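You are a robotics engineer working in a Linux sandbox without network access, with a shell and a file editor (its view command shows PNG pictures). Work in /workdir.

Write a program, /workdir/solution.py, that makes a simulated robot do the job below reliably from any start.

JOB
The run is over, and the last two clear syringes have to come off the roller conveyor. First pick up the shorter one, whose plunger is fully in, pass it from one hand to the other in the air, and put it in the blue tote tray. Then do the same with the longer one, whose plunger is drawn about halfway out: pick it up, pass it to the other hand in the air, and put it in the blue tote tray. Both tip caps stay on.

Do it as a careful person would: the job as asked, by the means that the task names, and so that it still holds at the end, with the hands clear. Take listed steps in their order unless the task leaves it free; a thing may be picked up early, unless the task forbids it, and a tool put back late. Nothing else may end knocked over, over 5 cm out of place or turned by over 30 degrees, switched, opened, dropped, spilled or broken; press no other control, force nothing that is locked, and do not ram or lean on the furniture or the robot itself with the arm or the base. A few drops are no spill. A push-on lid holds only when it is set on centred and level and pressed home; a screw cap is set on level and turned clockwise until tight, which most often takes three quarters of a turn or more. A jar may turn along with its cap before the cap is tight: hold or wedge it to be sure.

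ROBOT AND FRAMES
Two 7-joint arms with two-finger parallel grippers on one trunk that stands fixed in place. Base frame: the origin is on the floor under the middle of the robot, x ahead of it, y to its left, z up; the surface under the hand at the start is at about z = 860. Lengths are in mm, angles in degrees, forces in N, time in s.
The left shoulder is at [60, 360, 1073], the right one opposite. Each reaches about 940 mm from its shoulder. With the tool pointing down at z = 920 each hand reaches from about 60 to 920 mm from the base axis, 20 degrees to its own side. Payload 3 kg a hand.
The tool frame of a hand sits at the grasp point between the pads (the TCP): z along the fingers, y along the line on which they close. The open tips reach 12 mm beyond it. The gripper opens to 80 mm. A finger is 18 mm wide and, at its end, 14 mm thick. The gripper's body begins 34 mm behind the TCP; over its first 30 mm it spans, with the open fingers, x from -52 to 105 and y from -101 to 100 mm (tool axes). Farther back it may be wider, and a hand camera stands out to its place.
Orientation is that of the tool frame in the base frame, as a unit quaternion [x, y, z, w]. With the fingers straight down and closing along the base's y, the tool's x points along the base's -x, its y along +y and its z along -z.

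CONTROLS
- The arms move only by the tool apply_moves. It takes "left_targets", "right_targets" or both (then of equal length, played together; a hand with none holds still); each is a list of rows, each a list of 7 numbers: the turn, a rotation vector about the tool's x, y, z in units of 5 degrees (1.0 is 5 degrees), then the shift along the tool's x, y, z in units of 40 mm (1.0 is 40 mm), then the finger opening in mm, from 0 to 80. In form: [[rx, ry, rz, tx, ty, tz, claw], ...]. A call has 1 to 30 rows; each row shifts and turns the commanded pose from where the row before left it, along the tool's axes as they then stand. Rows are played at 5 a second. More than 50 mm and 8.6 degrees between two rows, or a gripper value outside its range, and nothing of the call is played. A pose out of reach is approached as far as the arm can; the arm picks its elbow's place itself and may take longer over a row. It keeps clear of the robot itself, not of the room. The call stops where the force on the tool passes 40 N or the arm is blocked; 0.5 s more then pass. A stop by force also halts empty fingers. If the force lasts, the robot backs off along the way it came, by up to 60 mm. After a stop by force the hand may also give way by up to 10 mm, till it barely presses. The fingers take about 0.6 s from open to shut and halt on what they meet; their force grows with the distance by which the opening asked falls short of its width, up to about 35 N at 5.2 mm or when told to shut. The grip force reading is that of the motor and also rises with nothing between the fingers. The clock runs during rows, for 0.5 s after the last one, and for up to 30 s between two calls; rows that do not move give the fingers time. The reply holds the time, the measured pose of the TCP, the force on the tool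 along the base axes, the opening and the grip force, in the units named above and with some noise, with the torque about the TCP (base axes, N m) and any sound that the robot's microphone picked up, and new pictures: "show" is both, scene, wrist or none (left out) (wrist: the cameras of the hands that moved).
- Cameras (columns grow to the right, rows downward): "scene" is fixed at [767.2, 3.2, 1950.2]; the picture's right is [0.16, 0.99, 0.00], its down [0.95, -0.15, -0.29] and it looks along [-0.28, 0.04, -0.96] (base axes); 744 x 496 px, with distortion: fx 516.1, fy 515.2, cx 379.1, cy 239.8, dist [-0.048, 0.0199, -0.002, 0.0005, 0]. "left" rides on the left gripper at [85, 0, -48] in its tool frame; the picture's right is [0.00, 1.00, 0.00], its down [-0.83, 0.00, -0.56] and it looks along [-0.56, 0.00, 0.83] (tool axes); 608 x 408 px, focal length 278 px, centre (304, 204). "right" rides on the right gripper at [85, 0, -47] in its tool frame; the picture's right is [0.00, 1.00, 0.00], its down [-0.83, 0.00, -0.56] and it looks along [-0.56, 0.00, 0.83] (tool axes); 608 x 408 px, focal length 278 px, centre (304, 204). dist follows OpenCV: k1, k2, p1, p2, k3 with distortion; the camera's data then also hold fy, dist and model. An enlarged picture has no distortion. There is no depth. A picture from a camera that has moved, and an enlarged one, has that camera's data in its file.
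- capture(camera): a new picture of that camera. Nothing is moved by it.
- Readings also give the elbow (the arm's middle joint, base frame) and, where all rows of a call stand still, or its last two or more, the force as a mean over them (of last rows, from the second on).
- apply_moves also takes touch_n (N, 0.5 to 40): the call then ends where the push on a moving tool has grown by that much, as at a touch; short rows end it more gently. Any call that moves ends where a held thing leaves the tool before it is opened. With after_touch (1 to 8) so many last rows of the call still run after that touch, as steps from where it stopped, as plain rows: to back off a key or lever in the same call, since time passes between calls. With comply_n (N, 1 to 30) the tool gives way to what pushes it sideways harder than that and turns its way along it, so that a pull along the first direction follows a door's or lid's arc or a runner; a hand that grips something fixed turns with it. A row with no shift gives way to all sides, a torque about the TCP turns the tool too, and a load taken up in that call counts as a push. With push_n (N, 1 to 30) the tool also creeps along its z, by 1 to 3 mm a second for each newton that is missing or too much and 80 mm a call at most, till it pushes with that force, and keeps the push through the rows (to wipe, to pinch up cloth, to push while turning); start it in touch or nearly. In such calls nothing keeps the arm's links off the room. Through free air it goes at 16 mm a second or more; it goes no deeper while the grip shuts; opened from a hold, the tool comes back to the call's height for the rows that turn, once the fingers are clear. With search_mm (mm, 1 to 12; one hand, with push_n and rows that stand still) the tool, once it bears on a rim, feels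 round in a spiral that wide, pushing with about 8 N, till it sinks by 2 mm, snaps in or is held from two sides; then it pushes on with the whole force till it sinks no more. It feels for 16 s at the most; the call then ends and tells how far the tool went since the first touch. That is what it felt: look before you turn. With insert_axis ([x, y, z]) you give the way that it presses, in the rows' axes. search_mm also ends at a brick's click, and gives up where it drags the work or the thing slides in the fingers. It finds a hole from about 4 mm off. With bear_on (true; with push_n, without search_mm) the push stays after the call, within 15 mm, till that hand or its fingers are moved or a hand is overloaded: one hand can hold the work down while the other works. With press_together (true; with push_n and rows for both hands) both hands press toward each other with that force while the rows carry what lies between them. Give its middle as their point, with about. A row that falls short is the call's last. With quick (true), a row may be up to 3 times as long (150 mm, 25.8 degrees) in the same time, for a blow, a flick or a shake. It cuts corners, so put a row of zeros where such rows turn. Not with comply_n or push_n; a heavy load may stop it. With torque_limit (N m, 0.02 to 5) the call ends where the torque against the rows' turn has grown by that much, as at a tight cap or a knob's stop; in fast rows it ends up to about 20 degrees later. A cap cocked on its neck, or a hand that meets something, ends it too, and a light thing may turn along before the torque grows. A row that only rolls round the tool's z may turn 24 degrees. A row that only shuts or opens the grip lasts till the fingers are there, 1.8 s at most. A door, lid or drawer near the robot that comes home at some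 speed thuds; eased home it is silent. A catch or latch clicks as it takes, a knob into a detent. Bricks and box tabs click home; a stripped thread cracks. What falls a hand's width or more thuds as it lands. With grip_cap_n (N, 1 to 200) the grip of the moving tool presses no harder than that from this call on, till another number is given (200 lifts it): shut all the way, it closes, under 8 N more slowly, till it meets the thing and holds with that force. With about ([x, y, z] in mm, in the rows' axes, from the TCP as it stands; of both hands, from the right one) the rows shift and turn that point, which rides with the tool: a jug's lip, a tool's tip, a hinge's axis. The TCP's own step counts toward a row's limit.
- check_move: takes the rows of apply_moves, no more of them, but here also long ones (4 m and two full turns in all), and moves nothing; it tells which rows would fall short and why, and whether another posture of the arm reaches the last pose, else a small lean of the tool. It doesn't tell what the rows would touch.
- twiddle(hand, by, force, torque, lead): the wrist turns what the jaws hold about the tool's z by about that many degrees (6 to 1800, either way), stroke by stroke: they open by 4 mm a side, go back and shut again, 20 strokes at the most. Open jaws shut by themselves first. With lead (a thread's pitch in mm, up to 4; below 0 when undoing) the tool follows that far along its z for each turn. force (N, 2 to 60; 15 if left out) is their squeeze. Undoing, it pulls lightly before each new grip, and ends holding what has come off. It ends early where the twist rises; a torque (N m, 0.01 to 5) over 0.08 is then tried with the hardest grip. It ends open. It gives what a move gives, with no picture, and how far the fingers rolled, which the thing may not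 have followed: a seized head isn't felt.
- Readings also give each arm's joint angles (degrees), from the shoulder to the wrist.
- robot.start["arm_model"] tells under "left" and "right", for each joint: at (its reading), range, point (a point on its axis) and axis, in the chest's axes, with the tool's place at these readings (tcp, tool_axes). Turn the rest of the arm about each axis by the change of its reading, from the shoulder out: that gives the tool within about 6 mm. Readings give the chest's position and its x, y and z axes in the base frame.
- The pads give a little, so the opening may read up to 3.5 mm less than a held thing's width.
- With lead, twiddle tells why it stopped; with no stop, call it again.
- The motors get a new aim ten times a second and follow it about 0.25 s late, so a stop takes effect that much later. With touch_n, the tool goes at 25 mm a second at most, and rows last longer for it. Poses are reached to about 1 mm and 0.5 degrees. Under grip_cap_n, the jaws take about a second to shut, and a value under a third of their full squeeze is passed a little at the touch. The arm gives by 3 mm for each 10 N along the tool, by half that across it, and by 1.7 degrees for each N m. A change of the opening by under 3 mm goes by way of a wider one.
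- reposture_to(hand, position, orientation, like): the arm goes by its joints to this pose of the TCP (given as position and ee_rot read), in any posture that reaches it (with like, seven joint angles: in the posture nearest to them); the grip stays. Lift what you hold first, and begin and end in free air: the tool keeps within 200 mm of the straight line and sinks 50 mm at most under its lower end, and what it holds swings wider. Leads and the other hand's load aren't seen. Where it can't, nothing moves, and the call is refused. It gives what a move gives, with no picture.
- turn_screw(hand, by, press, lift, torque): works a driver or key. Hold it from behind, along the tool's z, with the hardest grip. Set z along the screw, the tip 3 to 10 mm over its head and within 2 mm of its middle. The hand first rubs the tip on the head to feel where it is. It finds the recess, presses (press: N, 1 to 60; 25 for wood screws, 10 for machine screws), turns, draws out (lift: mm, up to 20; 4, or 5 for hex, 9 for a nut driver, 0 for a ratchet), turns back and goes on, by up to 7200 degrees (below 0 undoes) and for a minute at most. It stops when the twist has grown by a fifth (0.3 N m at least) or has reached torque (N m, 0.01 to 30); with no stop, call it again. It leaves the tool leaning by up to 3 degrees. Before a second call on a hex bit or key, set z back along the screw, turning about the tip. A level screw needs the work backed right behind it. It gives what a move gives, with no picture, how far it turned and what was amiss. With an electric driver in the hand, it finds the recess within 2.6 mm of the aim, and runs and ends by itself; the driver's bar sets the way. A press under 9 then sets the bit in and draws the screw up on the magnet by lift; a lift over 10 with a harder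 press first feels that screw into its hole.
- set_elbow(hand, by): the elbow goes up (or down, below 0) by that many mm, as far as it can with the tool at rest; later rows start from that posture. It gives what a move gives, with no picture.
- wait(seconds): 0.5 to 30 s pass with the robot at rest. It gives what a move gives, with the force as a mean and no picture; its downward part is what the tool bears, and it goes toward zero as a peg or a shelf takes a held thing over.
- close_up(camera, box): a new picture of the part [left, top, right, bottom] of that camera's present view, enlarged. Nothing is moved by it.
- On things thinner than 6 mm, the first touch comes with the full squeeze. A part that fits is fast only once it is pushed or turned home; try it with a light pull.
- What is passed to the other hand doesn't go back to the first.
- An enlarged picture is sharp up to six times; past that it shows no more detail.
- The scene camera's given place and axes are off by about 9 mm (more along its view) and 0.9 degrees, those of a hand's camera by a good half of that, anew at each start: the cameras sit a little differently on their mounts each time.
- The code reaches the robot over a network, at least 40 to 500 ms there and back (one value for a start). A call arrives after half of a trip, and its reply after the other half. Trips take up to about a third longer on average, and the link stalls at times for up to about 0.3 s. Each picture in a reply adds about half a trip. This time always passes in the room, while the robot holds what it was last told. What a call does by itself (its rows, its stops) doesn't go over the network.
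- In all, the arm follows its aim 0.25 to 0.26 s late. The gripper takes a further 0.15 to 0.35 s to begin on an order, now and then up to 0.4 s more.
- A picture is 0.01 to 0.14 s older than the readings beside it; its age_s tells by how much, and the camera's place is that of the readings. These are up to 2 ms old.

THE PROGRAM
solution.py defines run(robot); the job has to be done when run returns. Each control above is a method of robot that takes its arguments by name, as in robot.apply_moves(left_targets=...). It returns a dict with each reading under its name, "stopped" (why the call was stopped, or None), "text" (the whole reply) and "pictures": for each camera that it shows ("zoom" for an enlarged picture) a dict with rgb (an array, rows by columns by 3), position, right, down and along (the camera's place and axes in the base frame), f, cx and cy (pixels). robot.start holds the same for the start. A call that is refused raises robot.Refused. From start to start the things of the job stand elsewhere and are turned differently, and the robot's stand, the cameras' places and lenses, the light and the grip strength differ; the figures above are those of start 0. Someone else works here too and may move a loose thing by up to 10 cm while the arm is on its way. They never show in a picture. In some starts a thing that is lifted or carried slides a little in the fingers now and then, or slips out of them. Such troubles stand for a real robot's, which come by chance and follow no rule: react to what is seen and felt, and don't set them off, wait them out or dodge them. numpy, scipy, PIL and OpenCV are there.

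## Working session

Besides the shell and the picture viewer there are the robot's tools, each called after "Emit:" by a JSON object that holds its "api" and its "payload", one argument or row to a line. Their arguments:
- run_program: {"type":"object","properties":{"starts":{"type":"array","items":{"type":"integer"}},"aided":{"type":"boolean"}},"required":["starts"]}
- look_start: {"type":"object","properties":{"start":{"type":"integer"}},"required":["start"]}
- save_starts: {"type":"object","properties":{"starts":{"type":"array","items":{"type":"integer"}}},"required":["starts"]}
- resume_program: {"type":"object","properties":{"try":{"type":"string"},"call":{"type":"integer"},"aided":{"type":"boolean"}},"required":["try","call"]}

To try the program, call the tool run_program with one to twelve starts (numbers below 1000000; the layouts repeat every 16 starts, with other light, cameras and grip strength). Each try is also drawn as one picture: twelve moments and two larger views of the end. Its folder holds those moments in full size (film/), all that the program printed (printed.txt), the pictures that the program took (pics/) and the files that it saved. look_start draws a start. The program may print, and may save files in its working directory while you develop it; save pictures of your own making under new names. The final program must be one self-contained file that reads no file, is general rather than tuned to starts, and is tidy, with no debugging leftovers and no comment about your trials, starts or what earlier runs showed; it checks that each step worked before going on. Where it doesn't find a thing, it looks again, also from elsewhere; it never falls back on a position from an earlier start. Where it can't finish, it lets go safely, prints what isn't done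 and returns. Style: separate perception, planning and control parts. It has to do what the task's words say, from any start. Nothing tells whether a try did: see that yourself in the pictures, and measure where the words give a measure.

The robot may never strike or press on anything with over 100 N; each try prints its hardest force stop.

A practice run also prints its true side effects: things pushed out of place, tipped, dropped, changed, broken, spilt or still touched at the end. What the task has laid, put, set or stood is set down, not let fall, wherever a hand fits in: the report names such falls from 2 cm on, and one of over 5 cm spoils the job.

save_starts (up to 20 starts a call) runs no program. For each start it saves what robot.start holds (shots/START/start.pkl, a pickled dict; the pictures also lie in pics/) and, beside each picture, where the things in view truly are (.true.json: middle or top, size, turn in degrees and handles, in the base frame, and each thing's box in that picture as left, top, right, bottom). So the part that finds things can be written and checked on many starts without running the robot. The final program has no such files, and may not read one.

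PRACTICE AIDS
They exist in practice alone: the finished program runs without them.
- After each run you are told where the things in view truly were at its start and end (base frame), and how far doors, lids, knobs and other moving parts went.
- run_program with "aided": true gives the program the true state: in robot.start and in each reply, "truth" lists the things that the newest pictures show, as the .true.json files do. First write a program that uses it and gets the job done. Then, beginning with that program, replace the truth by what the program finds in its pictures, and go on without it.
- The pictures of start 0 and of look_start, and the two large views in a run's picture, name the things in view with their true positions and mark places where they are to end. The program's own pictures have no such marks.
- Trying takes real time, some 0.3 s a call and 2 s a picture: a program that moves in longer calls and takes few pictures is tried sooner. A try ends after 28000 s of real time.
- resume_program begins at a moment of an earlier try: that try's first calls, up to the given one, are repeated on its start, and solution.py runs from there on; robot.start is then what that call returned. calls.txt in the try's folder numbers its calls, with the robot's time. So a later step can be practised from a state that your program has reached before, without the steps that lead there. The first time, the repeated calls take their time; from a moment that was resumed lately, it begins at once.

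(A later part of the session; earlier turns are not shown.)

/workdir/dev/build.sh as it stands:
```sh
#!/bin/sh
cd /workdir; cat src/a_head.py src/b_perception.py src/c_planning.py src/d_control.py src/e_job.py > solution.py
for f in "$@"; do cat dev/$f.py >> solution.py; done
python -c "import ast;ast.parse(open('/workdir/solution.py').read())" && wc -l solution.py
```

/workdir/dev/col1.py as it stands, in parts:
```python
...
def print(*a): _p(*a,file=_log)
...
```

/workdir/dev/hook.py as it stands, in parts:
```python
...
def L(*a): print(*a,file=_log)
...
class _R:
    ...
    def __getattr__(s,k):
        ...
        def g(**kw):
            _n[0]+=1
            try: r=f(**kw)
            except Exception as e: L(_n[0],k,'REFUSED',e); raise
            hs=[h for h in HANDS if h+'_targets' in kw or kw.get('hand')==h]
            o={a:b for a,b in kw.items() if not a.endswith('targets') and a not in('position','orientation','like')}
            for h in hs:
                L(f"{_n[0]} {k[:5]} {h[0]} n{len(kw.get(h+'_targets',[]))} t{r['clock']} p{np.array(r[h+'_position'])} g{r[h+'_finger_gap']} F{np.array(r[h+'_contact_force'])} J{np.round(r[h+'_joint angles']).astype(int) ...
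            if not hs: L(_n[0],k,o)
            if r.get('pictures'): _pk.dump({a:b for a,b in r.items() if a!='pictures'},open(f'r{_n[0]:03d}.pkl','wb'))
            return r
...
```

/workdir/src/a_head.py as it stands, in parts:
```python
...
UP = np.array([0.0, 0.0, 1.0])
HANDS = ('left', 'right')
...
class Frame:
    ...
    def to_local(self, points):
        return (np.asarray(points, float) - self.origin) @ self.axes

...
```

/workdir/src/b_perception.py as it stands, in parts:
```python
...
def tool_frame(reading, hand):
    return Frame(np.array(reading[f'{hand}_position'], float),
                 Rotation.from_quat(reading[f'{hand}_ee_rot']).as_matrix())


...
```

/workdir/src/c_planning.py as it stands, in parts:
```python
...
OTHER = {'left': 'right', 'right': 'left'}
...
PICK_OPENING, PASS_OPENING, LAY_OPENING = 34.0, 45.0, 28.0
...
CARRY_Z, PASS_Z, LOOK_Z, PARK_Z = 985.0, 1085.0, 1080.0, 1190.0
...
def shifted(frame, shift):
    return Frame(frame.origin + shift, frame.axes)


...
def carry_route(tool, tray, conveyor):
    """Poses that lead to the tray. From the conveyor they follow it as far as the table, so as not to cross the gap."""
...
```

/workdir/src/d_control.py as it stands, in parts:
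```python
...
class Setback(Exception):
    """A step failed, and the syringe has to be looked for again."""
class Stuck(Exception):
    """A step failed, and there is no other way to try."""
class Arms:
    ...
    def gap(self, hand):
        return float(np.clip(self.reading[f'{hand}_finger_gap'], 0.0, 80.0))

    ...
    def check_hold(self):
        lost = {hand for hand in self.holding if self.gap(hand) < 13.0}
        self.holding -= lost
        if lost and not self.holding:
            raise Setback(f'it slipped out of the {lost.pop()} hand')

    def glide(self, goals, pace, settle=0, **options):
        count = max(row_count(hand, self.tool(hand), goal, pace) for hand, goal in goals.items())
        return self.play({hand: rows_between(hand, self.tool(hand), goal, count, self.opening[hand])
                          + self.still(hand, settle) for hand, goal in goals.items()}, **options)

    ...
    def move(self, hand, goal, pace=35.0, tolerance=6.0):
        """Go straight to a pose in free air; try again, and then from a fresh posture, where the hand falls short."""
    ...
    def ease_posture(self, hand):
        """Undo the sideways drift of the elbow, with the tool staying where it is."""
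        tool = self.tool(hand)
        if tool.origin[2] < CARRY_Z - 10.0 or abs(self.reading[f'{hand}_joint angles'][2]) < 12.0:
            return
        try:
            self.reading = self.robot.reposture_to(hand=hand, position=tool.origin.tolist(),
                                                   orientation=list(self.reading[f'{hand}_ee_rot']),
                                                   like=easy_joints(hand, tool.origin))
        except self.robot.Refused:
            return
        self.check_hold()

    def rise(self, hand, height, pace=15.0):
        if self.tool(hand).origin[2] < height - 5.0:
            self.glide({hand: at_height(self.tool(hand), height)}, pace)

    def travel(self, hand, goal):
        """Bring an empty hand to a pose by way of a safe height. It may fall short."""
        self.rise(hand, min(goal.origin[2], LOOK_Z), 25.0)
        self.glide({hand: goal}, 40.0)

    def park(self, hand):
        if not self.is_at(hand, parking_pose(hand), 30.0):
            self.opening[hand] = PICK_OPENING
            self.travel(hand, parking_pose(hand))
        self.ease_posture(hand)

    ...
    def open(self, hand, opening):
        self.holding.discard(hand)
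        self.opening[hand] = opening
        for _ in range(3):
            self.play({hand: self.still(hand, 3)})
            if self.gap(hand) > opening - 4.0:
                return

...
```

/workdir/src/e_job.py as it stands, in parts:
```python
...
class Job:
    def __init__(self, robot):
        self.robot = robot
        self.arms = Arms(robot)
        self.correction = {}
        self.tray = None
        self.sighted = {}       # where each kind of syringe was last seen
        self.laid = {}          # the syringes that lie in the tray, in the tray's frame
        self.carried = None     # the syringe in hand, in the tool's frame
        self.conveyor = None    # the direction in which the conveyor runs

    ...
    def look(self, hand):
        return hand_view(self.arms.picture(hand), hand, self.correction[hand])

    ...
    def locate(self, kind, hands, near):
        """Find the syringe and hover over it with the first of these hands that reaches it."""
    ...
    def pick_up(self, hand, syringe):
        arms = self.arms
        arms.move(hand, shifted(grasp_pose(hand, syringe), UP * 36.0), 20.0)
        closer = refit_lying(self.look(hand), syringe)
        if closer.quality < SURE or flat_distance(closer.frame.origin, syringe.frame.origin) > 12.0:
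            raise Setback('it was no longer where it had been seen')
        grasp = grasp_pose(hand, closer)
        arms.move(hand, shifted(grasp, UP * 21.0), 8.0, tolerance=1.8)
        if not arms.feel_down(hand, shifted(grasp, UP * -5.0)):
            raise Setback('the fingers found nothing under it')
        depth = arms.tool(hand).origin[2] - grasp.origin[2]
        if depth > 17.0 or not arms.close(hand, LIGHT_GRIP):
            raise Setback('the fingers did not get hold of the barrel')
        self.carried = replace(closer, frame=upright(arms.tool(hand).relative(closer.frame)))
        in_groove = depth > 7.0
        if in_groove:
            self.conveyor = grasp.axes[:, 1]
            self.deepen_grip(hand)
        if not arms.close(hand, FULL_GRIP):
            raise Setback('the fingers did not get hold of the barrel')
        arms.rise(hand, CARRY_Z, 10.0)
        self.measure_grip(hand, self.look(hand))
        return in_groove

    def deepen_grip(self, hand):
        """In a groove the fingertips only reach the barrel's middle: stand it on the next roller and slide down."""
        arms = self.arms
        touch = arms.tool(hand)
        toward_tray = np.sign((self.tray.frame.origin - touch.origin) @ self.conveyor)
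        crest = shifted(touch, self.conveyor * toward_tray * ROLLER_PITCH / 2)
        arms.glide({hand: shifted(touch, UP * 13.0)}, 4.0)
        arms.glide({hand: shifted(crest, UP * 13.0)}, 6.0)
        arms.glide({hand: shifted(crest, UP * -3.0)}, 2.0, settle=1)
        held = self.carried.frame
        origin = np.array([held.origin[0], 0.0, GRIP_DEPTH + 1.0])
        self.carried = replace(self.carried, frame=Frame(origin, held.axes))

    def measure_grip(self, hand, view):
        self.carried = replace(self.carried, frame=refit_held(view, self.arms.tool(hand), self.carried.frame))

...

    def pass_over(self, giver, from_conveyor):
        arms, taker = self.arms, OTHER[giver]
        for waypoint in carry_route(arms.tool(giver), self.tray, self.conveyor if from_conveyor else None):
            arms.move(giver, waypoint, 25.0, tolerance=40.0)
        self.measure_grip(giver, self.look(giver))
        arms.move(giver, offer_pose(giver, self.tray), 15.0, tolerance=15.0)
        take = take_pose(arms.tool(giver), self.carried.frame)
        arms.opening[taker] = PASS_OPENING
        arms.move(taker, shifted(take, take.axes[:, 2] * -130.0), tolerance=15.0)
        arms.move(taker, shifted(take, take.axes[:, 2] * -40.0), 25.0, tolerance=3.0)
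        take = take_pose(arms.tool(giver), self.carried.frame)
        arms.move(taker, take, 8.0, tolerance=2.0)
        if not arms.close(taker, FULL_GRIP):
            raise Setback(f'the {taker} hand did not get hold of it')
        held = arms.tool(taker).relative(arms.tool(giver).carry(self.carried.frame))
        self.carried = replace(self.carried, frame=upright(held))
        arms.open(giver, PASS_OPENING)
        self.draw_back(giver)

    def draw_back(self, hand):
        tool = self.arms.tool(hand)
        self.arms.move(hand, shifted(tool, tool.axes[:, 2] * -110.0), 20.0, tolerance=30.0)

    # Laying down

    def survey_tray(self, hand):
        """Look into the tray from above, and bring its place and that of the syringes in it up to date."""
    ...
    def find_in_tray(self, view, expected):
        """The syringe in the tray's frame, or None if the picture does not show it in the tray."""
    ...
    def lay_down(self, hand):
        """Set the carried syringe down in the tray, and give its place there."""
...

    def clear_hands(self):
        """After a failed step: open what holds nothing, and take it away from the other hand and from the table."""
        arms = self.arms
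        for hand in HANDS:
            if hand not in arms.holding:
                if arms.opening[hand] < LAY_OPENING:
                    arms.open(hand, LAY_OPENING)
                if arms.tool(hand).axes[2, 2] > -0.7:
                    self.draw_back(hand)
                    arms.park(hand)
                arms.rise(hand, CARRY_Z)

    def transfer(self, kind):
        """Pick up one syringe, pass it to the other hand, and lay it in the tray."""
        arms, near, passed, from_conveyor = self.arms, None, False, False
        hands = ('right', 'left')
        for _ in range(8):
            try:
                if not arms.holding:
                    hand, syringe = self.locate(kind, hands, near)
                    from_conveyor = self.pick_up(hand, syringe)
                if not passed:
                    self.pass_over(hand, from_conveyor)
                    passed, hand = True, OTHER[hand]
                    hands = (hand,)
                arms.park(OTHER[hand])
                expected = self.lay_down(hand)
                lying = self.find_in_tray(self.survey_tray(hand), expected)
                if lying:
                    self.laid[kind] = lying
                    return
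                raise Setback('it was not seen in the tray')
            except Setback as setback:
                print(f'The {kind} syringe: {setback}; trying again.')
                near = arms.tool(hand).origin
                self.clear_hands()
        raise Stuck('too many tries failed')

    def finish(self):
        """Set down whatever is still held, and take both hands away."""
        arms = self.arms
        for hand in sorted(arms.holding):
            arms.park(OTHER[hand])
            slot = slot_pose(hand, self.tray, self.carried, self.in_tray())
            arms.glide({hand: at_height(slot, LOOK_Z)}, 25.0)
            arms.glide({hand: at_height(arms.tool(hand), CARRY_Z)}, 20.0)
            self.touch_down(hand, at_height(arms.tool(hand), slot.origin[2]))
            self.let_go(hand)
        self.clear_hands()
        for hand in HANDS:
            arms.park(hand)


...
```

```bash
cd /workdir; wc -l src/*; cut -c1-190 runs/010_start13/log.txt | head -72
```

```text
  102 src/a_head.py
  360 src/b_perception.py
  182 src/c_planning.py
  134 src/d_control.py
  298 src/e_job.py
 1076 total
1 apply l n11 t2.8 p[ 400.1  500.1 1191. ] g34.5 F[-0.6 -1.2  0.3] J[ -2 -36 -15 134  -9  82 -13]   
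1 apply r n11 t2.8 p[ 400.1 -499.8 1189.1] g33.9 F[0.3 0.1 0. ] J[ -5 -36 -13 134  -8  81 -15]   
2 apply l n1 t3.5 p[ 399.9  500.3 1191.1] g34.5 F[ 0.2 -0.3  0.1] J[ -2 -36 -15 134  -9  82 -13] {'show': 'wrist'}  
2 apply r n1 t3.5 p[ 400.1 -499.8 1189.2] g33.9 F[0.5 0.2 0.8] J[ -5 -36 -13 134  -8  81 -15] {'show': 'wrist'}  
   = calibrate_camera [[-0.7 -2.2  4.6  0.   0.  -0.4] 0.66]
   = calibrate_camera [[ 0.5 -2.2 -5.7  0.   0.  -0.6] 0.68]
   = find_tray <T[605.7 -53.7 905. ] yaw38 q0.64>
   = find_syringes [<[ 591.2 -423.6  879.2] yaw-46 d32 q0.68> <[ 704.9 -310.1  879.5] yaw-45 d0 q0.67>]
## transfer shorter
## locate shorter [right left] None
3 repos l n0 t10.9 p[ 399.9  500.6 1191.2] g34.5 F[0.6 0.5 0.3] J[ 13 -40 -26 134 -17  84  -6] {'hand': 'left'}  
4 apply r n10 t13.4 p[ 696.5 -301.  1016.6] g33.9 F[0.8 0.  1. ] J[  3  19   2 102  -1  60  52]   
5 apply r n1 t14.2 p[ 696.  -300.8 1015.5] g33.9 F[-0.3 -0.2 -0.4] J[  3  18   2 102  -1  60  51] {'show': 'wrist'}  
   = find_syringes [<[ 699.9 -316.5  888.2] yaw-45 d1 q0.77> <[ 588.4 -432.9  886. ] yaw-45 d34 q0.72>]
   = refit_lying <[ 699.7 -316.3  889. ] yaw-45 d0 q0.78>
## pick_up right <[ 699.7 -316.3  889. ] yaw-45 d0 q0.78>
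6 apply r n5 t19.7 p[ 715.3 -331.7  925.7] g33.9 F[ 0.1 -0.2  0.5] J[  1  28   1 102  -1  50  48]   
7 apply r n1 t20.5 p[ 715.2 -331.5  925.5] g33.9 F[ 0.1  0.  -0.3] J[  1  28   1 102  -1  50  48] {'show': 'wrist'}  
   = refit_lying <[ 700.5 -317.5  887.9] yaw-45 d1 q0.85>
8 apply r n3 t21.8 p[ 716.7 -333.4  908.9] g33.9 F[ 0.6 -0.7  0.6] J[  1  29   1 102  -1  49  47]   
9 apply r n27 t24.4 p[ 716.6 -333.3  901.8] g33.9 F[-0.6  0.7  0.1] J[  1  30   1 102  -1  48  47] {'touch_n': 2.0} STOP stopped in row 10 (right hand): the force on the tool changed by as m
10 apply r n3 t28.6 p[ 716.6 -333.3  901.8] g17.6 F[-0.3 -0.2  0. ] J[  1  30   1 102  -1  48  47] {'grip_cap_n': 4.0}  
11 apply r n4 t30.0 p[ 716.4 -333.6  915. ] g17.6 F[ 0.2  0.  -0.6] J[  1  29   1 102  -1  50  47]   
12 apply r n3 t31.1 p[ 727.6 -322.1  914.1] g17.6 F[-0.1 -0.1 -0.1] J[ 2 31  1 99 -1 51 48]   
13 apply r n9 t33.5 p[ 728.4 -322.3  901.6] g17.6 F[ 0.  -0.2  4.8] J[ 2 32  1 99 -1 49 48]   
14 apply r n3 t34.6 p[ 728.5 -322.2  901.6] g16.9 F[-0.1  0.4  4.9] J[ 2 32  1 99 -1 49 48] {'grip_cap_n': 200.0}  
15 apply r n9 t37.0 p[ 727.9 -322.   983.5] g16.9 F[ 0.2  0.4 -0.3] J[ 2 26  1 96  0 58 48]   
16 apply r n1 t37.8 p[ 727.9 -322.2  983.3] g16.9 F[ 0.9  0.  -0.2] J[ 2 26  1 96  0 58 48] {'show': 'wrist'}  
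   = refit_held <F[23.4 -0.1  5. ] ax[-57.3   0.3  -0.8]>
## pass_over right True
17 apply r n3 t39.1 p[ 753.  -269.7  985.1] g16.9 F[-0.3 -0.5  0.2] J[ 6 31  2 87 -1 62 53]   
18 apply r n11 t41.9 p[599.7 -53.7 985.1] g16.9 F[ 0.5 -0.2 -1.2] J[ 16  18  15 108  -6  55  33]   
19 apply r n1 t42.6 p[599.7 -53.6 985.3] g16.9 F[ 0.9  0.1 -0.3] J[ 16  18  15 108  -5  55  33] {'show': 'wrist'}  
   = refit_held <F[24.7 -0.3  4.1] ax[-57.3   0.1  -0.6]>
20 apply r n14 t46.3 p[ 616.7  -54.3 1084.7] g16.9 F[-0.9  0.7  0.2] J[-15  19  29 117  92  75 -45]   
21 apply l n14 t49.9 p[ 583.3   80.3 1084.8] g44.8 F[ 0.2 -0.3  0.1] J[ 52  16 -46 125 102  93 -45]   
22 apply l n4 t51.2 p[ 581.8   -8.3 1084.7] g44.8 F[-0.1 -0.1  0.4] J[ 56  18 -40 121 110  85 -44]   
23 apply l n6 t53.0 p[ 582.8  -49.9 1084.4] g44.8 F[ 0.5 -0.5  0.3] J[ 59  21 -39 117 114  84 -43]   
24 apply l n3 t54.7 p[ 582.9  -49.8 1084.6] g17.3 F[ 0.  -0.3  0.3] J[ 59  21 -39 117 114  84 -43] {'grip_cap_n': 200.0}  
25 apply r n3 t56.3 p[ 616.6  -54.1 1084.6] g44.9 F[ 0.7 -0.2  0. ] J[-15  19  29 117  92  75 -45]   
26 apply r n6 t58.0 p[ 617.2 -164.  1084.8] g44.9 F[-0.3  0.5  0.4] J[-23  17  24 119  85  86 -44]   
27 apply r n14 t61.4 p[ 399.4 -499.  1189.6] g34.0 F[-0.9 -0.3  0. ] J[-43 -37  16 134  10  81 -32]   
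28 repos r n0 t62.8 p[ 399.4 -498.7 1190.1] g34.0 F[-0.7  0.   0.6] J[-22 -35   0 135   0  80 -22] {'hand': 'right'}  
## lay_down left
29 apply l n16 t66.5 p[ 562.9  -86.8 1080.2] g17.3 F[ 0.  -0.8 -0.3] J[ 83  32 -53  86  26  75  66]   
30 apply l n1 t67.3 p[ 563.   -87.1 1080.2] g17.3 F[-1.2  0.2 -1. ] J[ 83  32 -53  86  26  75  66] {'show': 'wrist'}  
   = find_tray <T[608.7 -55.  905. ] yaw38 q0.61>
   = refit_held <F[-9.  -0.5  4.7] ax[-57.3   0.1  -0.1]>
   = slot_pose <F[625.6 -77.3 876. ] ax[-45.1 -35.4   0. ]>
31 apply l n8 t70.1 p[625.6 -78.2 946.8] g17.3 F[1.1 0.5 0.4] J[ 71  46 -46  82  35  66  58]   
32 apply l n1 t70.8 p[625.7 -78.2 947.1] g17.3 F[ 0.3 -0.1 -0.4] J[ 71  46 -46  82  35  66  58] {'show': 'wrist'}  
   = tray_is_at True
33 apply l n19 t75.3 p[625.6 -78.3 892.2] g17.2 F[-0.5 -0.1 -0.4] J[ 70  51 -44  83  38  61  57] {'touch_n': 2.5}  
34 apply l n27 t78.3 p[625.6 -78.3 881.2] g17.2 F[ 0.6 -0.3  0. ] J[ 70  52 -43  84  38  60  56] {'touch_n': 2.0} STOP stopped in row 12 (left hand): the force on the tool changed by as much
35 apply l n3 t79.7 p[625.6 -78.3 881.2] g28.1 F[-0.2  0.   0.6] J[ 70  52 -43  84  38  60  56]   
36 apply l n9 t82.1 p[625.3 -78.  984.9] g28.1 F[-0.3 -0.8 -0.5] J[ 71  44 -46  80  32  70  60]   
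37 apply l n5 t83.6 p[ 564.9  -89.8 1080.3] g28.1 F[ 1.  -0.5 -0.2] J[ 81  32 -52  85  26  75  65]   
38 apply l n1 t84.4 p[ 565.2  -89.6 1079.9] g28.1 F[-0.4  0.1  0.3] J[ 81  32 -52  85  26  75  65] {'show': 'wrist'}  
   = find_tray <T[608.2 -60.  905. ] yaw38 q0.72>
   = refit_lying <[629.8 -73.5 880. ] yaw38 d0 q0.92>
## transfer longer
## locate longer [right left] None
39 apply l n16 t88.8 p[ 399.8  500.8 1187.1] g34.1 F[-0.6  0.3 -0.1] J[ 57 -68 -47 131 -44 103  23]   
40 repos l n0 t90.8 p[ 399.8  500.4 1186.4] g34.1 F[0.1 1.  0. ] J[ 13 -40 -27 134 -17  83  -6] {'hand': 'left'}  
41 apply r n7 t93.0 p[ 579.1 -422.9 1020.5] g34.0 F[-0.5 -0.2  0.4] J[-23  -1  16 128   0  54  38]   
42 apply r n1 t93.7 p[ 579.1 -422.8 1020.3] g34.0 F[ 0.5  0.2 -0.5] J[-23  -1  16 128   0  53  38] {'show': 'wrist'}  
   = find_syringes [<[ 588.4 -429.2  889.8] yaw-45 d34 q0.79> <[ 664.3 -340.8  873. ] yaw-45 d40 q0.33>]
   = refit_lying <[ 588.2 -429.   890.5] yaw-45 d34 q0.79>
## pick_up right <[ 588.2 -429.   890.5] yaw-45 d34 q0.79>
43 apply r n5 t100.2 p[ 603.6 -445.2  926.7] g34.0 F[ 0.1  0.5 -0.9] J[-23  12  14 126  -4  42  39]   
44 apply r n1 t101.0 p[ 603.7 -445.2  926.7] g34.0 F[-1.2 -0.1  0.1] J[-23  12  14 126  -4  42  39] {'show': 'wrist'}  
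   = refit_lying <[ 588.4 -429.8  889.4] yaw-45 d34 q0.88>
```

View /workdir/runs/010_start13/film.png

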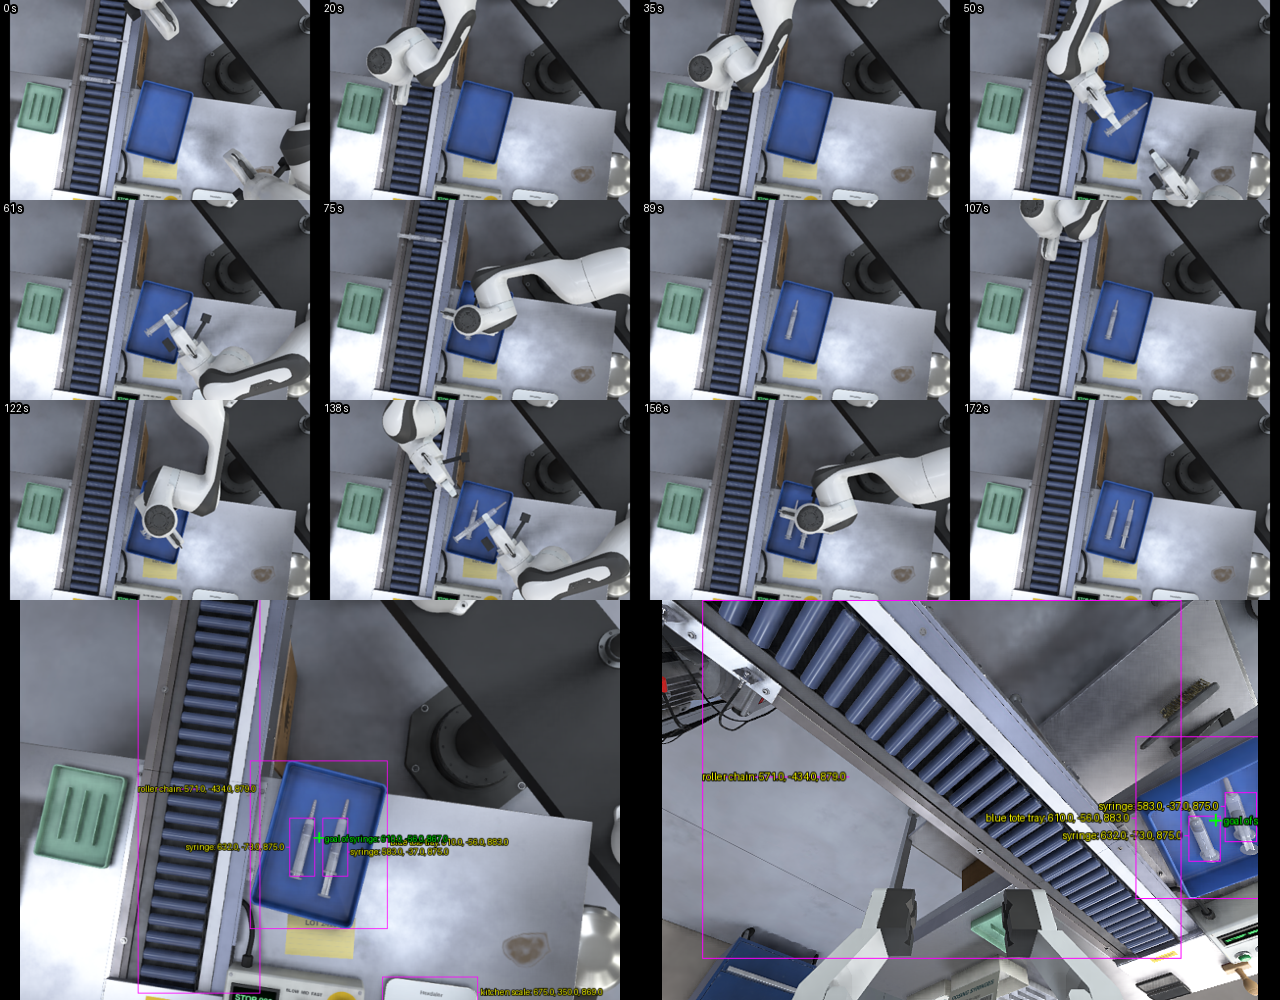

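```bash
cd /workdir; python - <<'E'
p='src/e_job.py'; s=open(p).read()
old=s[s.index("    def pass_over("):s.index("        self.measure_grip(giver, self.look(giver))")]
s=s.replace(old,'''    def carry_to_tray(self, hand):
        for waypoint in carry_route(self.arms.tool(hand), self.tray, self.conveyor):
            self.arms.move(hand, waypoint, 25.0, tolerance=40.0)
        self.measure_grip(hand, self.look(hand))

    def pass_over(self, giver):
        """Both hands turn level and face each other; the giver opens only once the other hand has the barrel."""
        arms, taker = self.arms, OTHER[giver]
''').replace("        self.measure_grip(giver, self.look(giver))\n","")
s=s.replace("""        arms.open(giver, PASS_OPENING)
        self.draw_back(giver)

    def draw_back(self, hand):
        tool = self.arms.tool(hand)
        self.arms.move(hand, shifted(tool, tool.axes[:, 2] * -110.0), 20.0, tolerance=30.0)
""","""        arms.open(giver, PASS_OPENING)
""")
old=s[s.index("    def clear_hands("):s.index("    def finish(")]
s=s.replace(old,'''    def clear_hands(self):
        """Open each empty hand, and take it away from the other hand and from the table."""
        arms = self.arms
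        empty = [hand for hand in HANDS if hand not in arms.holding]
        level = [hand for hand in empty if arms.tool(hand).axes[2, 2] > -0.7]
        for hand in empty:
            if arms.opening[hand] < LAY_OPENING:
                arms.open(hand, LAY_OPENING)
            if hand in level:
                arms.draw_back(hand)
            arms.rise(hand, CARRY_Z)
        for hand in level:
            arms.park(hand)

    def transfer(self, kind):
        """Pick up one syringe, pass it to the other hand, and lay it in the tray."""
        arms, near, passed = self.arms, None, False
        hands = ('right', 'left')
        hand = hands[0]
        for _ in range(10):
            try:
                self.clear_hands()
                if not arms.holding:
                    hand, syringe = self.locate(kind, hands, near)
                    self.pick_up(hand, syringe)
                    self.carry_to_tray(hand)
                if not passed:
                    self.pass_over(hand)
                    passed, hand = True, OTHER[hand]
                    hands = (hand,)
                    self.clear_hands()
                expected = self.lay_down(hand)
                lying = self.find_in_tray(self.survey_tray(hand), expected)
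                if lying:
                    self.laid[kind] = lying
                    return
                raise Setback('it was not seen in the tray')
            except Setback as setback:
                print(f'The {kind} syringe: {setback}; trying again.')
                near = arms.tool(hand).origin
        raise Stuck('too many tries failed')

''')
s=s.replace("""        in_groove = depth > 7.0
        if in_groove:
            self.conveyor = grasp.axes[:, 1]
            self.deepen_grip(hand)
""","""        self.conveyor = grasp.axes[:, 1] if depth > 7.0 else None
        if self.conveyor is not None:
            self.deepen_grip(hand)
""").replace("        return in_groove\n","").replace("shifted(crest, UP * -3.0)","shifted(crest, UP * -6.0)")
s=s.replace("# the direction in which the conveyor runs","# the conveyor's direction, if the carried syringe came out of one of its grooves")
open(p,'w').write(s)
p='src/d_control.py'; s=open(p).read()
s=s.replace("""        lost = {hand for hand in self.holding if self.gap(hand) < 13.0}
""","""        gone = 'left the tool' in (self.reading['stopped'] or '') and len(self.holding) == 1
        lost = {hand for hand in self.holding if gone or self.gap(hand) < 13.0}
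""").replace("[2]) < 12.0","[2]) < 30.0")
s=s.replace("    def travel(self","""    def draw_back(self, hand):
        tool = self.tool(hand)
        self.glide({hand: shifted(tool, tool.axes[:, 2] * -110.0)}, 20.0)

    def travel(self""")
open(p,'w').write(s)
p='dev/hook.py'; s=open(p).read()
s=s.replace("            if not hs: L(","""            if r.get('pictures') and hs and r.get('truth'):
                T=tool_frame(r,hs[-1])
                for t in r['truth']:
                    if t['name']=='syringe':
                        q=T.to_local(t['centre']); L('   truth',*(('in',q) if np.linalg.norm(q)<60 else ('at',t['centre'])),t['yaw'],t['tilt'])
                    if t['name']=='blue tote tray': L('   truth tray',t['centre'],t['yaw'])
            if not hs: L(""")
open(p,'w').write(s)
E
dev/build.sh hook
```

```text
1134 solution.py
```

Emit:
{"api": "run_program", "payload": {
  "starts": [12,15,21,30],
  "aided": true
}}

```text
start 12: the program ran to its end; ended at 210 s after 75 calls; force stops 0; side effects: none; picture: runs/011_start12/film.png
truly, at the start (base frame, mm): syringe middle [735.0, -281.0, 890.0], turned 45.0 degrees; blue tote tray middle [429.0, 172.0, 882.0], turned -142.0 degrees; syringe middle [623.0, -394.0, 890.0], turned -135.0 degrees; tip cap middle [688.0, -234.0, 891.0], turned 45.0 degrees; batch card middle [619.0, 202.0, 860.0], turned 139.0 degrees; tip cap middle [577.0, -347.0, 890.0], turned -135.0 degrees; conveyor emergency stop middle [786.0, 232.0, 951.0], slid to 0.0 (shut 0.0, open 8.0)
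truly, at the end (base frame, mm): syringe middle [406.0, 149.0, 875.0], turned -141.0 degrees; blue tote tray middle [429.0, 172.0, 882.0], turned -142.0 degrees; syringe middle [444.0, 195.0, 875.0], turned 38.0 degrees; roller chain middle [606.0, -399.0, 879.0], slid to -0.0 (shut -4.0, open 36.0); tip cap middle [403.0, 247.0, 872.0], turned 38.0 degrees; tip cap middle [366.0, 200.0, 872.0], turned -141.0 degrees
truly, parts that move: conveyor emergency stop slides from 0 (shut) to 8 (open) mm: 0 at the start, 0 to 0 on the way, 0 at the end; roller chain slides from -4 (shut) to 36 (open) mm: -0 at the start, -0 to -0 on the way, -0 at the end; syringe plunger slides from 0 (shut) to 66 (open) mm: 35 at the start, -0 to 35 on the way, 0 at the end; speed dial turns from 0 (shut) to 100 (open) degrees: 50 at the start, 50 to 50 on the way, 50 at the end; line main switch turns from 0 (shut) to 90 (open) degrees: 90 at the start, 90 to 90 on the way, 90 at the end; kitchen scale tare button slides from 0 (shut) to 2 (open) mm: -0 at the start, -0 to -0 on the way, -0 at the end
The shorter syringe is in the tray.
The longer syringe is in the tray.

start 15: the program ran to its end; ended at 199 s after 79 calls; force stops 0; side effects: none; picture: runs/011_start15/film.png
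truly, at the start (base frame, mm): syringe middle [735.0, -281.0, 890.0], turned 45.0 degrees; blue tote tray middle [361.0, 269.0, 882.0], turned -127.0 degrees; syringe middle [623.0, -394.0, 890.0], turned -135.0 degrees; batch card middle [602.0, 218.0, 860.0], turned 139.0 degrees; conveyor emergency stop middle [786.0, 232.0, 951.0], slid to 0.0 (shut 0.0, open 8.0); speed dial middle [844.0, 193.0, 933.0], turned to 50.0 degrees (shut 0.0, open 100.0); line main switch middle [851.0, 297.0, 932.0], turned to 90.0 degrees (shut 0.0, open 90.0); tip cap middle [688.0, -234.0, 891.0], turned 45.0 degrees; kitchen scale tare button middle [733.0, 485.0, 879.0], slid to -0.0 (shut 0.0, open 2.0); kitchen scale middle [711.0, 385.0, 869.0], turned 135.0 degrees; counter zero button middle [892.0, 264.0, 929.0], slid to -0.0 (shut 0.0, open 4.0); jog button middle [922.0, 235.0, 929.0], slid to -0.0 (shut 0.0, open 4.0)
truly, at the end (base frame, mm): syringe middle [351.0, 243.0, 875.0], turned -125.0 degrees; blue tote tray middle [361.0, 269.0, 882.0], turned -127.0 degrees; syringe middle [377.0, 298.0, 875.0], turned 53.0 degrees; tip cap middle [324.0, 337.0, 872.0], turned 53.0 degrees; roller chain middle [606.0, -399.0, 879.0], slid to -0.0 (shut -4.0, open 36.0); syringe plunger middle [422.0, 265.0, 878.0], slid to 35.0 (shut 0.0, open 66.0); tip cap middle [298.0, 282.0, 872.0], turned -125.0 degrees; syringe plunger middle [368.0, 231.0, 876.0], slid to 0.0 (shut 0.0, open 66.0)
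truly, parts that move: conveyor emergency stop slides from 0 (shut) to 8 (open) mm: 0 at the start, 0 to 0 on the way, 0 at the end; speed dial turns from 0 (shut) to 100 (open) degrees: 50 at the start, 50 to 50 on the way, 50 at the end; line main switch turns from 0 (shut) to 90 (open) degrees: 90 at the start, 90 to 90 on the way, 90 at the end; kitchen scale tare button slides from 0 (shut) to 2 (open) mm: -0 at the start, -0 to -0 on the way, -0 at the end; counter zero button slides from 0 (shut) to 4 (open) mm: -0 at the start, -0 to -0 on the way, -0 at the end; jog button slides from 0 (shut) to 4 (open) mm: -0 at the start, -0 to -0 on the way, -0 at the end; roller chain slides from -4 (shut) to 36 (open) mm: -0 at the start, -0 to -0 on the way, -0 at the end; syringe plunger slides from 0 (shut) to 66 (open) mm: 35 at the start, -0 to 35 on the way, 0 at the end
The shorter syringe is in the tray.
The longer syringe is in the tray.

start 21: the program ran to its end; ended at 174 s after 73 calls; force stops 0; side effects: none; picture: runs/011_start21/film.png
truly, at the start (base frame, mm): syringe middle [664.0, -281.0, 890.0], turned 45.0 degrees; blue tote tray middle [404.0, 181.0, 882.0], turned -99.0 degrees; syringe middle [553.0, -394.0, 890.0], turned -135.0 degrees; conveyor emergency stop middle [716.0, 232.0, 951.0], slid to 0.0 (shut 0.0, open 8.0); batch card middle [675.0, 117.0, 860.0], turned 139.0 degrees; kitchen scale tare button middle [662.0, 485.0, 879.0], slid to -0.0 (shut 0.0, open 2.0); kitchen scale middle [640.0, 385.0, 869.0], turned 135.0 degrees; speed dial middle [773.0, 193.0, 933.0], turned to 50.0 degrees (shut 0.0, open 100.0); tip cap middle [617.0, -234.0, 891.0], turned 45.0 degrees
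truly, at the end (base frame, mm): syringe middle [409.0, 152.0, 875.0], turned -98.0 degrees; blue tote tray middle [404.0, 181.0, 882.0], turned -99.0 degrees; syringe middle [402.0, 213.0, 875.0], turned 80.0 degrees; roller chain middle [535.0, -399.0, 879.0], slid to -0.0 (shut -4.0, open 36.0); kitchen scale tare button middle [662.0, 485.0, 879.0], slid to -0.0 (shut 0.0, open 2.0); kitchen scale middle [640.0, 385.0, 869.0], turned 135.0 degrees; tip cap middle [337.0, 223.0, 872.0], turned 80.0 degrees; syringe plunger middle [457.0, 205.0, 878.0], slid to 35.0 (shut 0.0, open 66.0)
truly, parts that move: conveyor emergency stop slides from 0 (shut) to 8 (open) mm: 0 at the start, 0 to 0 on the way, 0 at the end; kitchen scale tare button slides from 0 (shut) to 2 (open) mm: -0 at the start, -0 to -0 on the way, -0 at the end; speed dial turns from 0 (shut) to 100 (open) degrees: 50 at the start, 50 to 50 on the way, 50 at the end; roller chain slides from -4 (shut) to 36 (open) mm: -0 at the start, -0 to -0 on the way, -0 at the end; syringe plunger slides from 0 (shut) to 66 (open) mm: 35 at the start, -0 to 35 on the way, 35 at the end; syringe box lid turns from 0 (shut) to 125 (open) degrees: 110.2 at the start, 110.2 to 110.2 on the way, 110.2 at the end; line main switch turns from 0 (shut) to 90 (open) degrees: 90 at the start, 90 to 90 on the way, 90 at the end
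The shorter syringe is in the tray.
The longer syringe is in the tray.

start 30: the program ran to its end; ended at 189 s after 76 calls; force stops 0; side effects: none; picture: runs/011_start30/film.png
truly, at the start (base frame, mm): syringe middle [664.0, -351.0, 890.0], turned 45.0 degrees; blue tote tray middle [348.0, 177.0, 882.0], turned 88.0 degrees; syringe middle [553.0, -465.0, 890.0], turned -135.0 degrees; conveyor emergency stop middle [716.0, 161.0, 951.0], slid to 0.0 (shut 0.0, open 8.0); speed dial middle [773.0, 122.0, 933.0], turned to 50.0 degrees (shut 0.0, open 100.0); batch card middle [696.0, -17.0, 860.0], turned 139.0 degrees; line main switch middle [781.0, 226.0, 932.0], turned to 90.0 degrees (shut 0.0, open 90.0); kitchen scale middle [640.0, 315.0, 869.0], turned 135.0 degrees; counter zero button middle [822.0, 194.0, 929.0], slid to -0.0 (shut 0.0, open 4.0); jog button middle [851.0, 164.0, 929.0], slid to -0.0 (shut 0.0, open 4.0); conveyor stop button middle [881.0, 134.0, 929.0], slid to -0.0 (shut 0.0, open 4.0); conveyor start button middle [911.0, 105.0, 929.0], slid to -0.0 (shut 0.0, open 4.0); kitchen scale tare button middle [662.0, 414.0, 879.0], slid to -0.0 (shut 0.0, open 2.0)
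truly, at the end (base frame, mm): syringe middle [358.0, 151.0, 875.0], turned -89.0 degrees; blue tote tray middle [348.0, 177.0, 882.0], turned 88.0 degrees; syringe middle [340.0, 210.0, 875.0], turned 89.0 degrees; roller chain middle [535.0, -470.0, 879.0], slid to -0.0 (shut -4.0, open 36.0); kitchen scale tare button middle [662.0, 414.0, 879.0], slid to -0.0 (shut 0.0, open 2.0); syringe plunger middle [396.0, 210.0, 878.0], slid to 35.0 (shut 0.0, open 66.0); kitchen scale middle [640.0, 315.0, 869.0], turned 135.0 degrees; tip cap middle [274.0, 211.0, 872.0], turned 89.0 degrees
truly, parts that move: conveyor emergency stop slides from 0 (shut) to 8 (open) mm: 0 at the start, 0 to 0 on the way, 0 at the end; speed dial turns from 0 (shut) to 100 (open) degrees: 50 at the start, 50 to 50 on the way, 50 at the end; line main switch turns from 0 (shut) to 90 (open) degrees: 90 at the start, 90 to 90 on the way, 90 at the end; counter zero button slides from 0 (shut) to 4 (open) mm: -0 at the start, -0 to -0 on the way, -0 at the end; jog button slides from 0 (shut) to 4 (open) mm: -0 at the start, -0 to -0 on the way, -0 at the end; conveyor stop button slides from 0 (shut) to 4 (open) mm: -0 at the start, -0 to -0 on the way, -0 at the end; conveyor start button slides from 0 (shut) to 4 (open) mm: -0 at the start, -0 to -0 on the way, -0 at the end; kitchen scale tare button slides from 0 (shut) to 2 (open) mm: -0 at the start, -0 to -0 on the way, -0 at the end
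The shorter syringe is in the tray.
The longer syringe is in the tray.
```

```bash
cd /workdir; ls; ls runs | tail -20; cat dev/build.sh; cat dev/hook.py; wc -l src/*
```

```text
dev
pics
runs
shots
solution.py
src
start0
008_start14
008_start15
008_start16
008_start17
008_start18
008_start19
008_start20
008_start9
009_start0
009_start13
009_start3
009_start6
009_start7
009_start9
010_start13
010_start6
011_start12
011_start15
011_start21
011_start30
#!/bin/sh
cd /workdir; cat src/a_head.py src/b_perception.py src/c_planning.py src/d_control.py src/e_job.py > solution.py
for f in "$@"; do cat dev/$f.py >> solution.py; done
python -c "import ast;ast.parse(open('/workdir/solution.py').read())" && wc -l solution.py


# dev logging
import time as _t, pickle as _pk
np.set_printoptions(precision=1,suppress=True,linewidth=200)
_log=open('log.txt','w',buffering=1)
def L(*a): print(*a,file=_log)
_n=[0]
class _R:
    def __init__(s,r): s._r=r; s.start=r.start; s.Refused=r.Refused
    def __getattr__(s,k):
        f=getattr(s._r,k)
        def g(**kw):
            _n[0]+=1
            try: r=f(**kw)
            except Exception as e: L(_n[0],k,'REFUSED',e); raise
            hs=[h for h in HANDS if h+'_targets' in kw or kw.get('hand')==h]
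            o={a:b for a,b in kw.items() if not a.endswith('targets') and a not in('position','orientation','like')}
            for h in hs:
                L(f"{_n[0]} {k[:5]} {h[0]} n{len(kw.get(h+'_targets',[]))} t{r['clock']} p{np.array(r[h+'_position'])} g{r[h+'_finger_gap']} F{np.array(r[h+'_contact_force'])} J{np.round(r[h+'_joint angles']).astype(int)}",o or '',('STOP '+r['stopped']) if r['stopped'] else '', 'HEARD' if 'heard' in r['text'] else '')
            if r.get('pictures') and hs and r.get('truth'):
                T=tool_frame(r,hs[-1])
                for t in r['truth']:
                    if t['name']=='syringe':
                        q=T.to_local(t['centre']); L('   truth',*(('in',q) if np.linalg.norm(q)<60 else ('at',t['centre'])),t['yaw'],t['tilt'])
                    if t['name']=='blue tote tray': L('   truth tray',t['centre'],t['yaw'])
            if not hs: L(_n[0],k,o)
            if r.get('pictures'): _pk.dump({a:b for a,b in r.items() if a!='pictures'},open(f'r{_n[0]:03d}.pkl','wb'))
            return r
        return g
def _d(x):
    if isinstance(x,Syringe): return f'<{x.frame.origin} yaw{heading(x.frame.axes[:,0]):.0f} d{x.drawn:.0f} q{x.quality:.2f}>'
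    if isinstance(x,Tray): return f'<T{x.frame.origin} yaw{heading(x.frame.axes[:,0]):.0f} q{x.quality:.2f}>'
    if isinstance(x,Frame): return f'<F{x.origin} ax{x.axes[:,0]*57.3}>'
    if isinstance(x,(list,tuple)): return '['+' '.join(map(_d,x))+']'
    if isinstance(x,float): return f'{x:.2f}'
    return str(x)
def _w(name):
    f=globals()[name]
    def g(*a,**k):
        r=f(*a,**k); L('   =',name,_d(r)); return r
    globals()[name]=g
for _k in ('calibrate_camera','find_syringes','refit_lying','refit_held','find_tray','tray_is_at','slot_pose'): _w(_k)
def _m(name):
    f=getattr(Job,name)
    def g(s,*a,**k):
        L('##',name,*[_d(x) for x in a])
        try: return f(s,*a,**k)
        except (Setback,Stuck) as e: L('!!',name,e); raise
    setattr(Job,name,g)
for _k in ('transfer','locate','pick_up','pass_over','lay_down','finish'): _m(_k)
_run=run
def run(robot): _run(_R(robot))
  102 src/a_head.py
  360 src/b_perception.py
  182 src/c_planning.py
  139 src/d_control.py
  298 src/e_job.py
 1081 total
```

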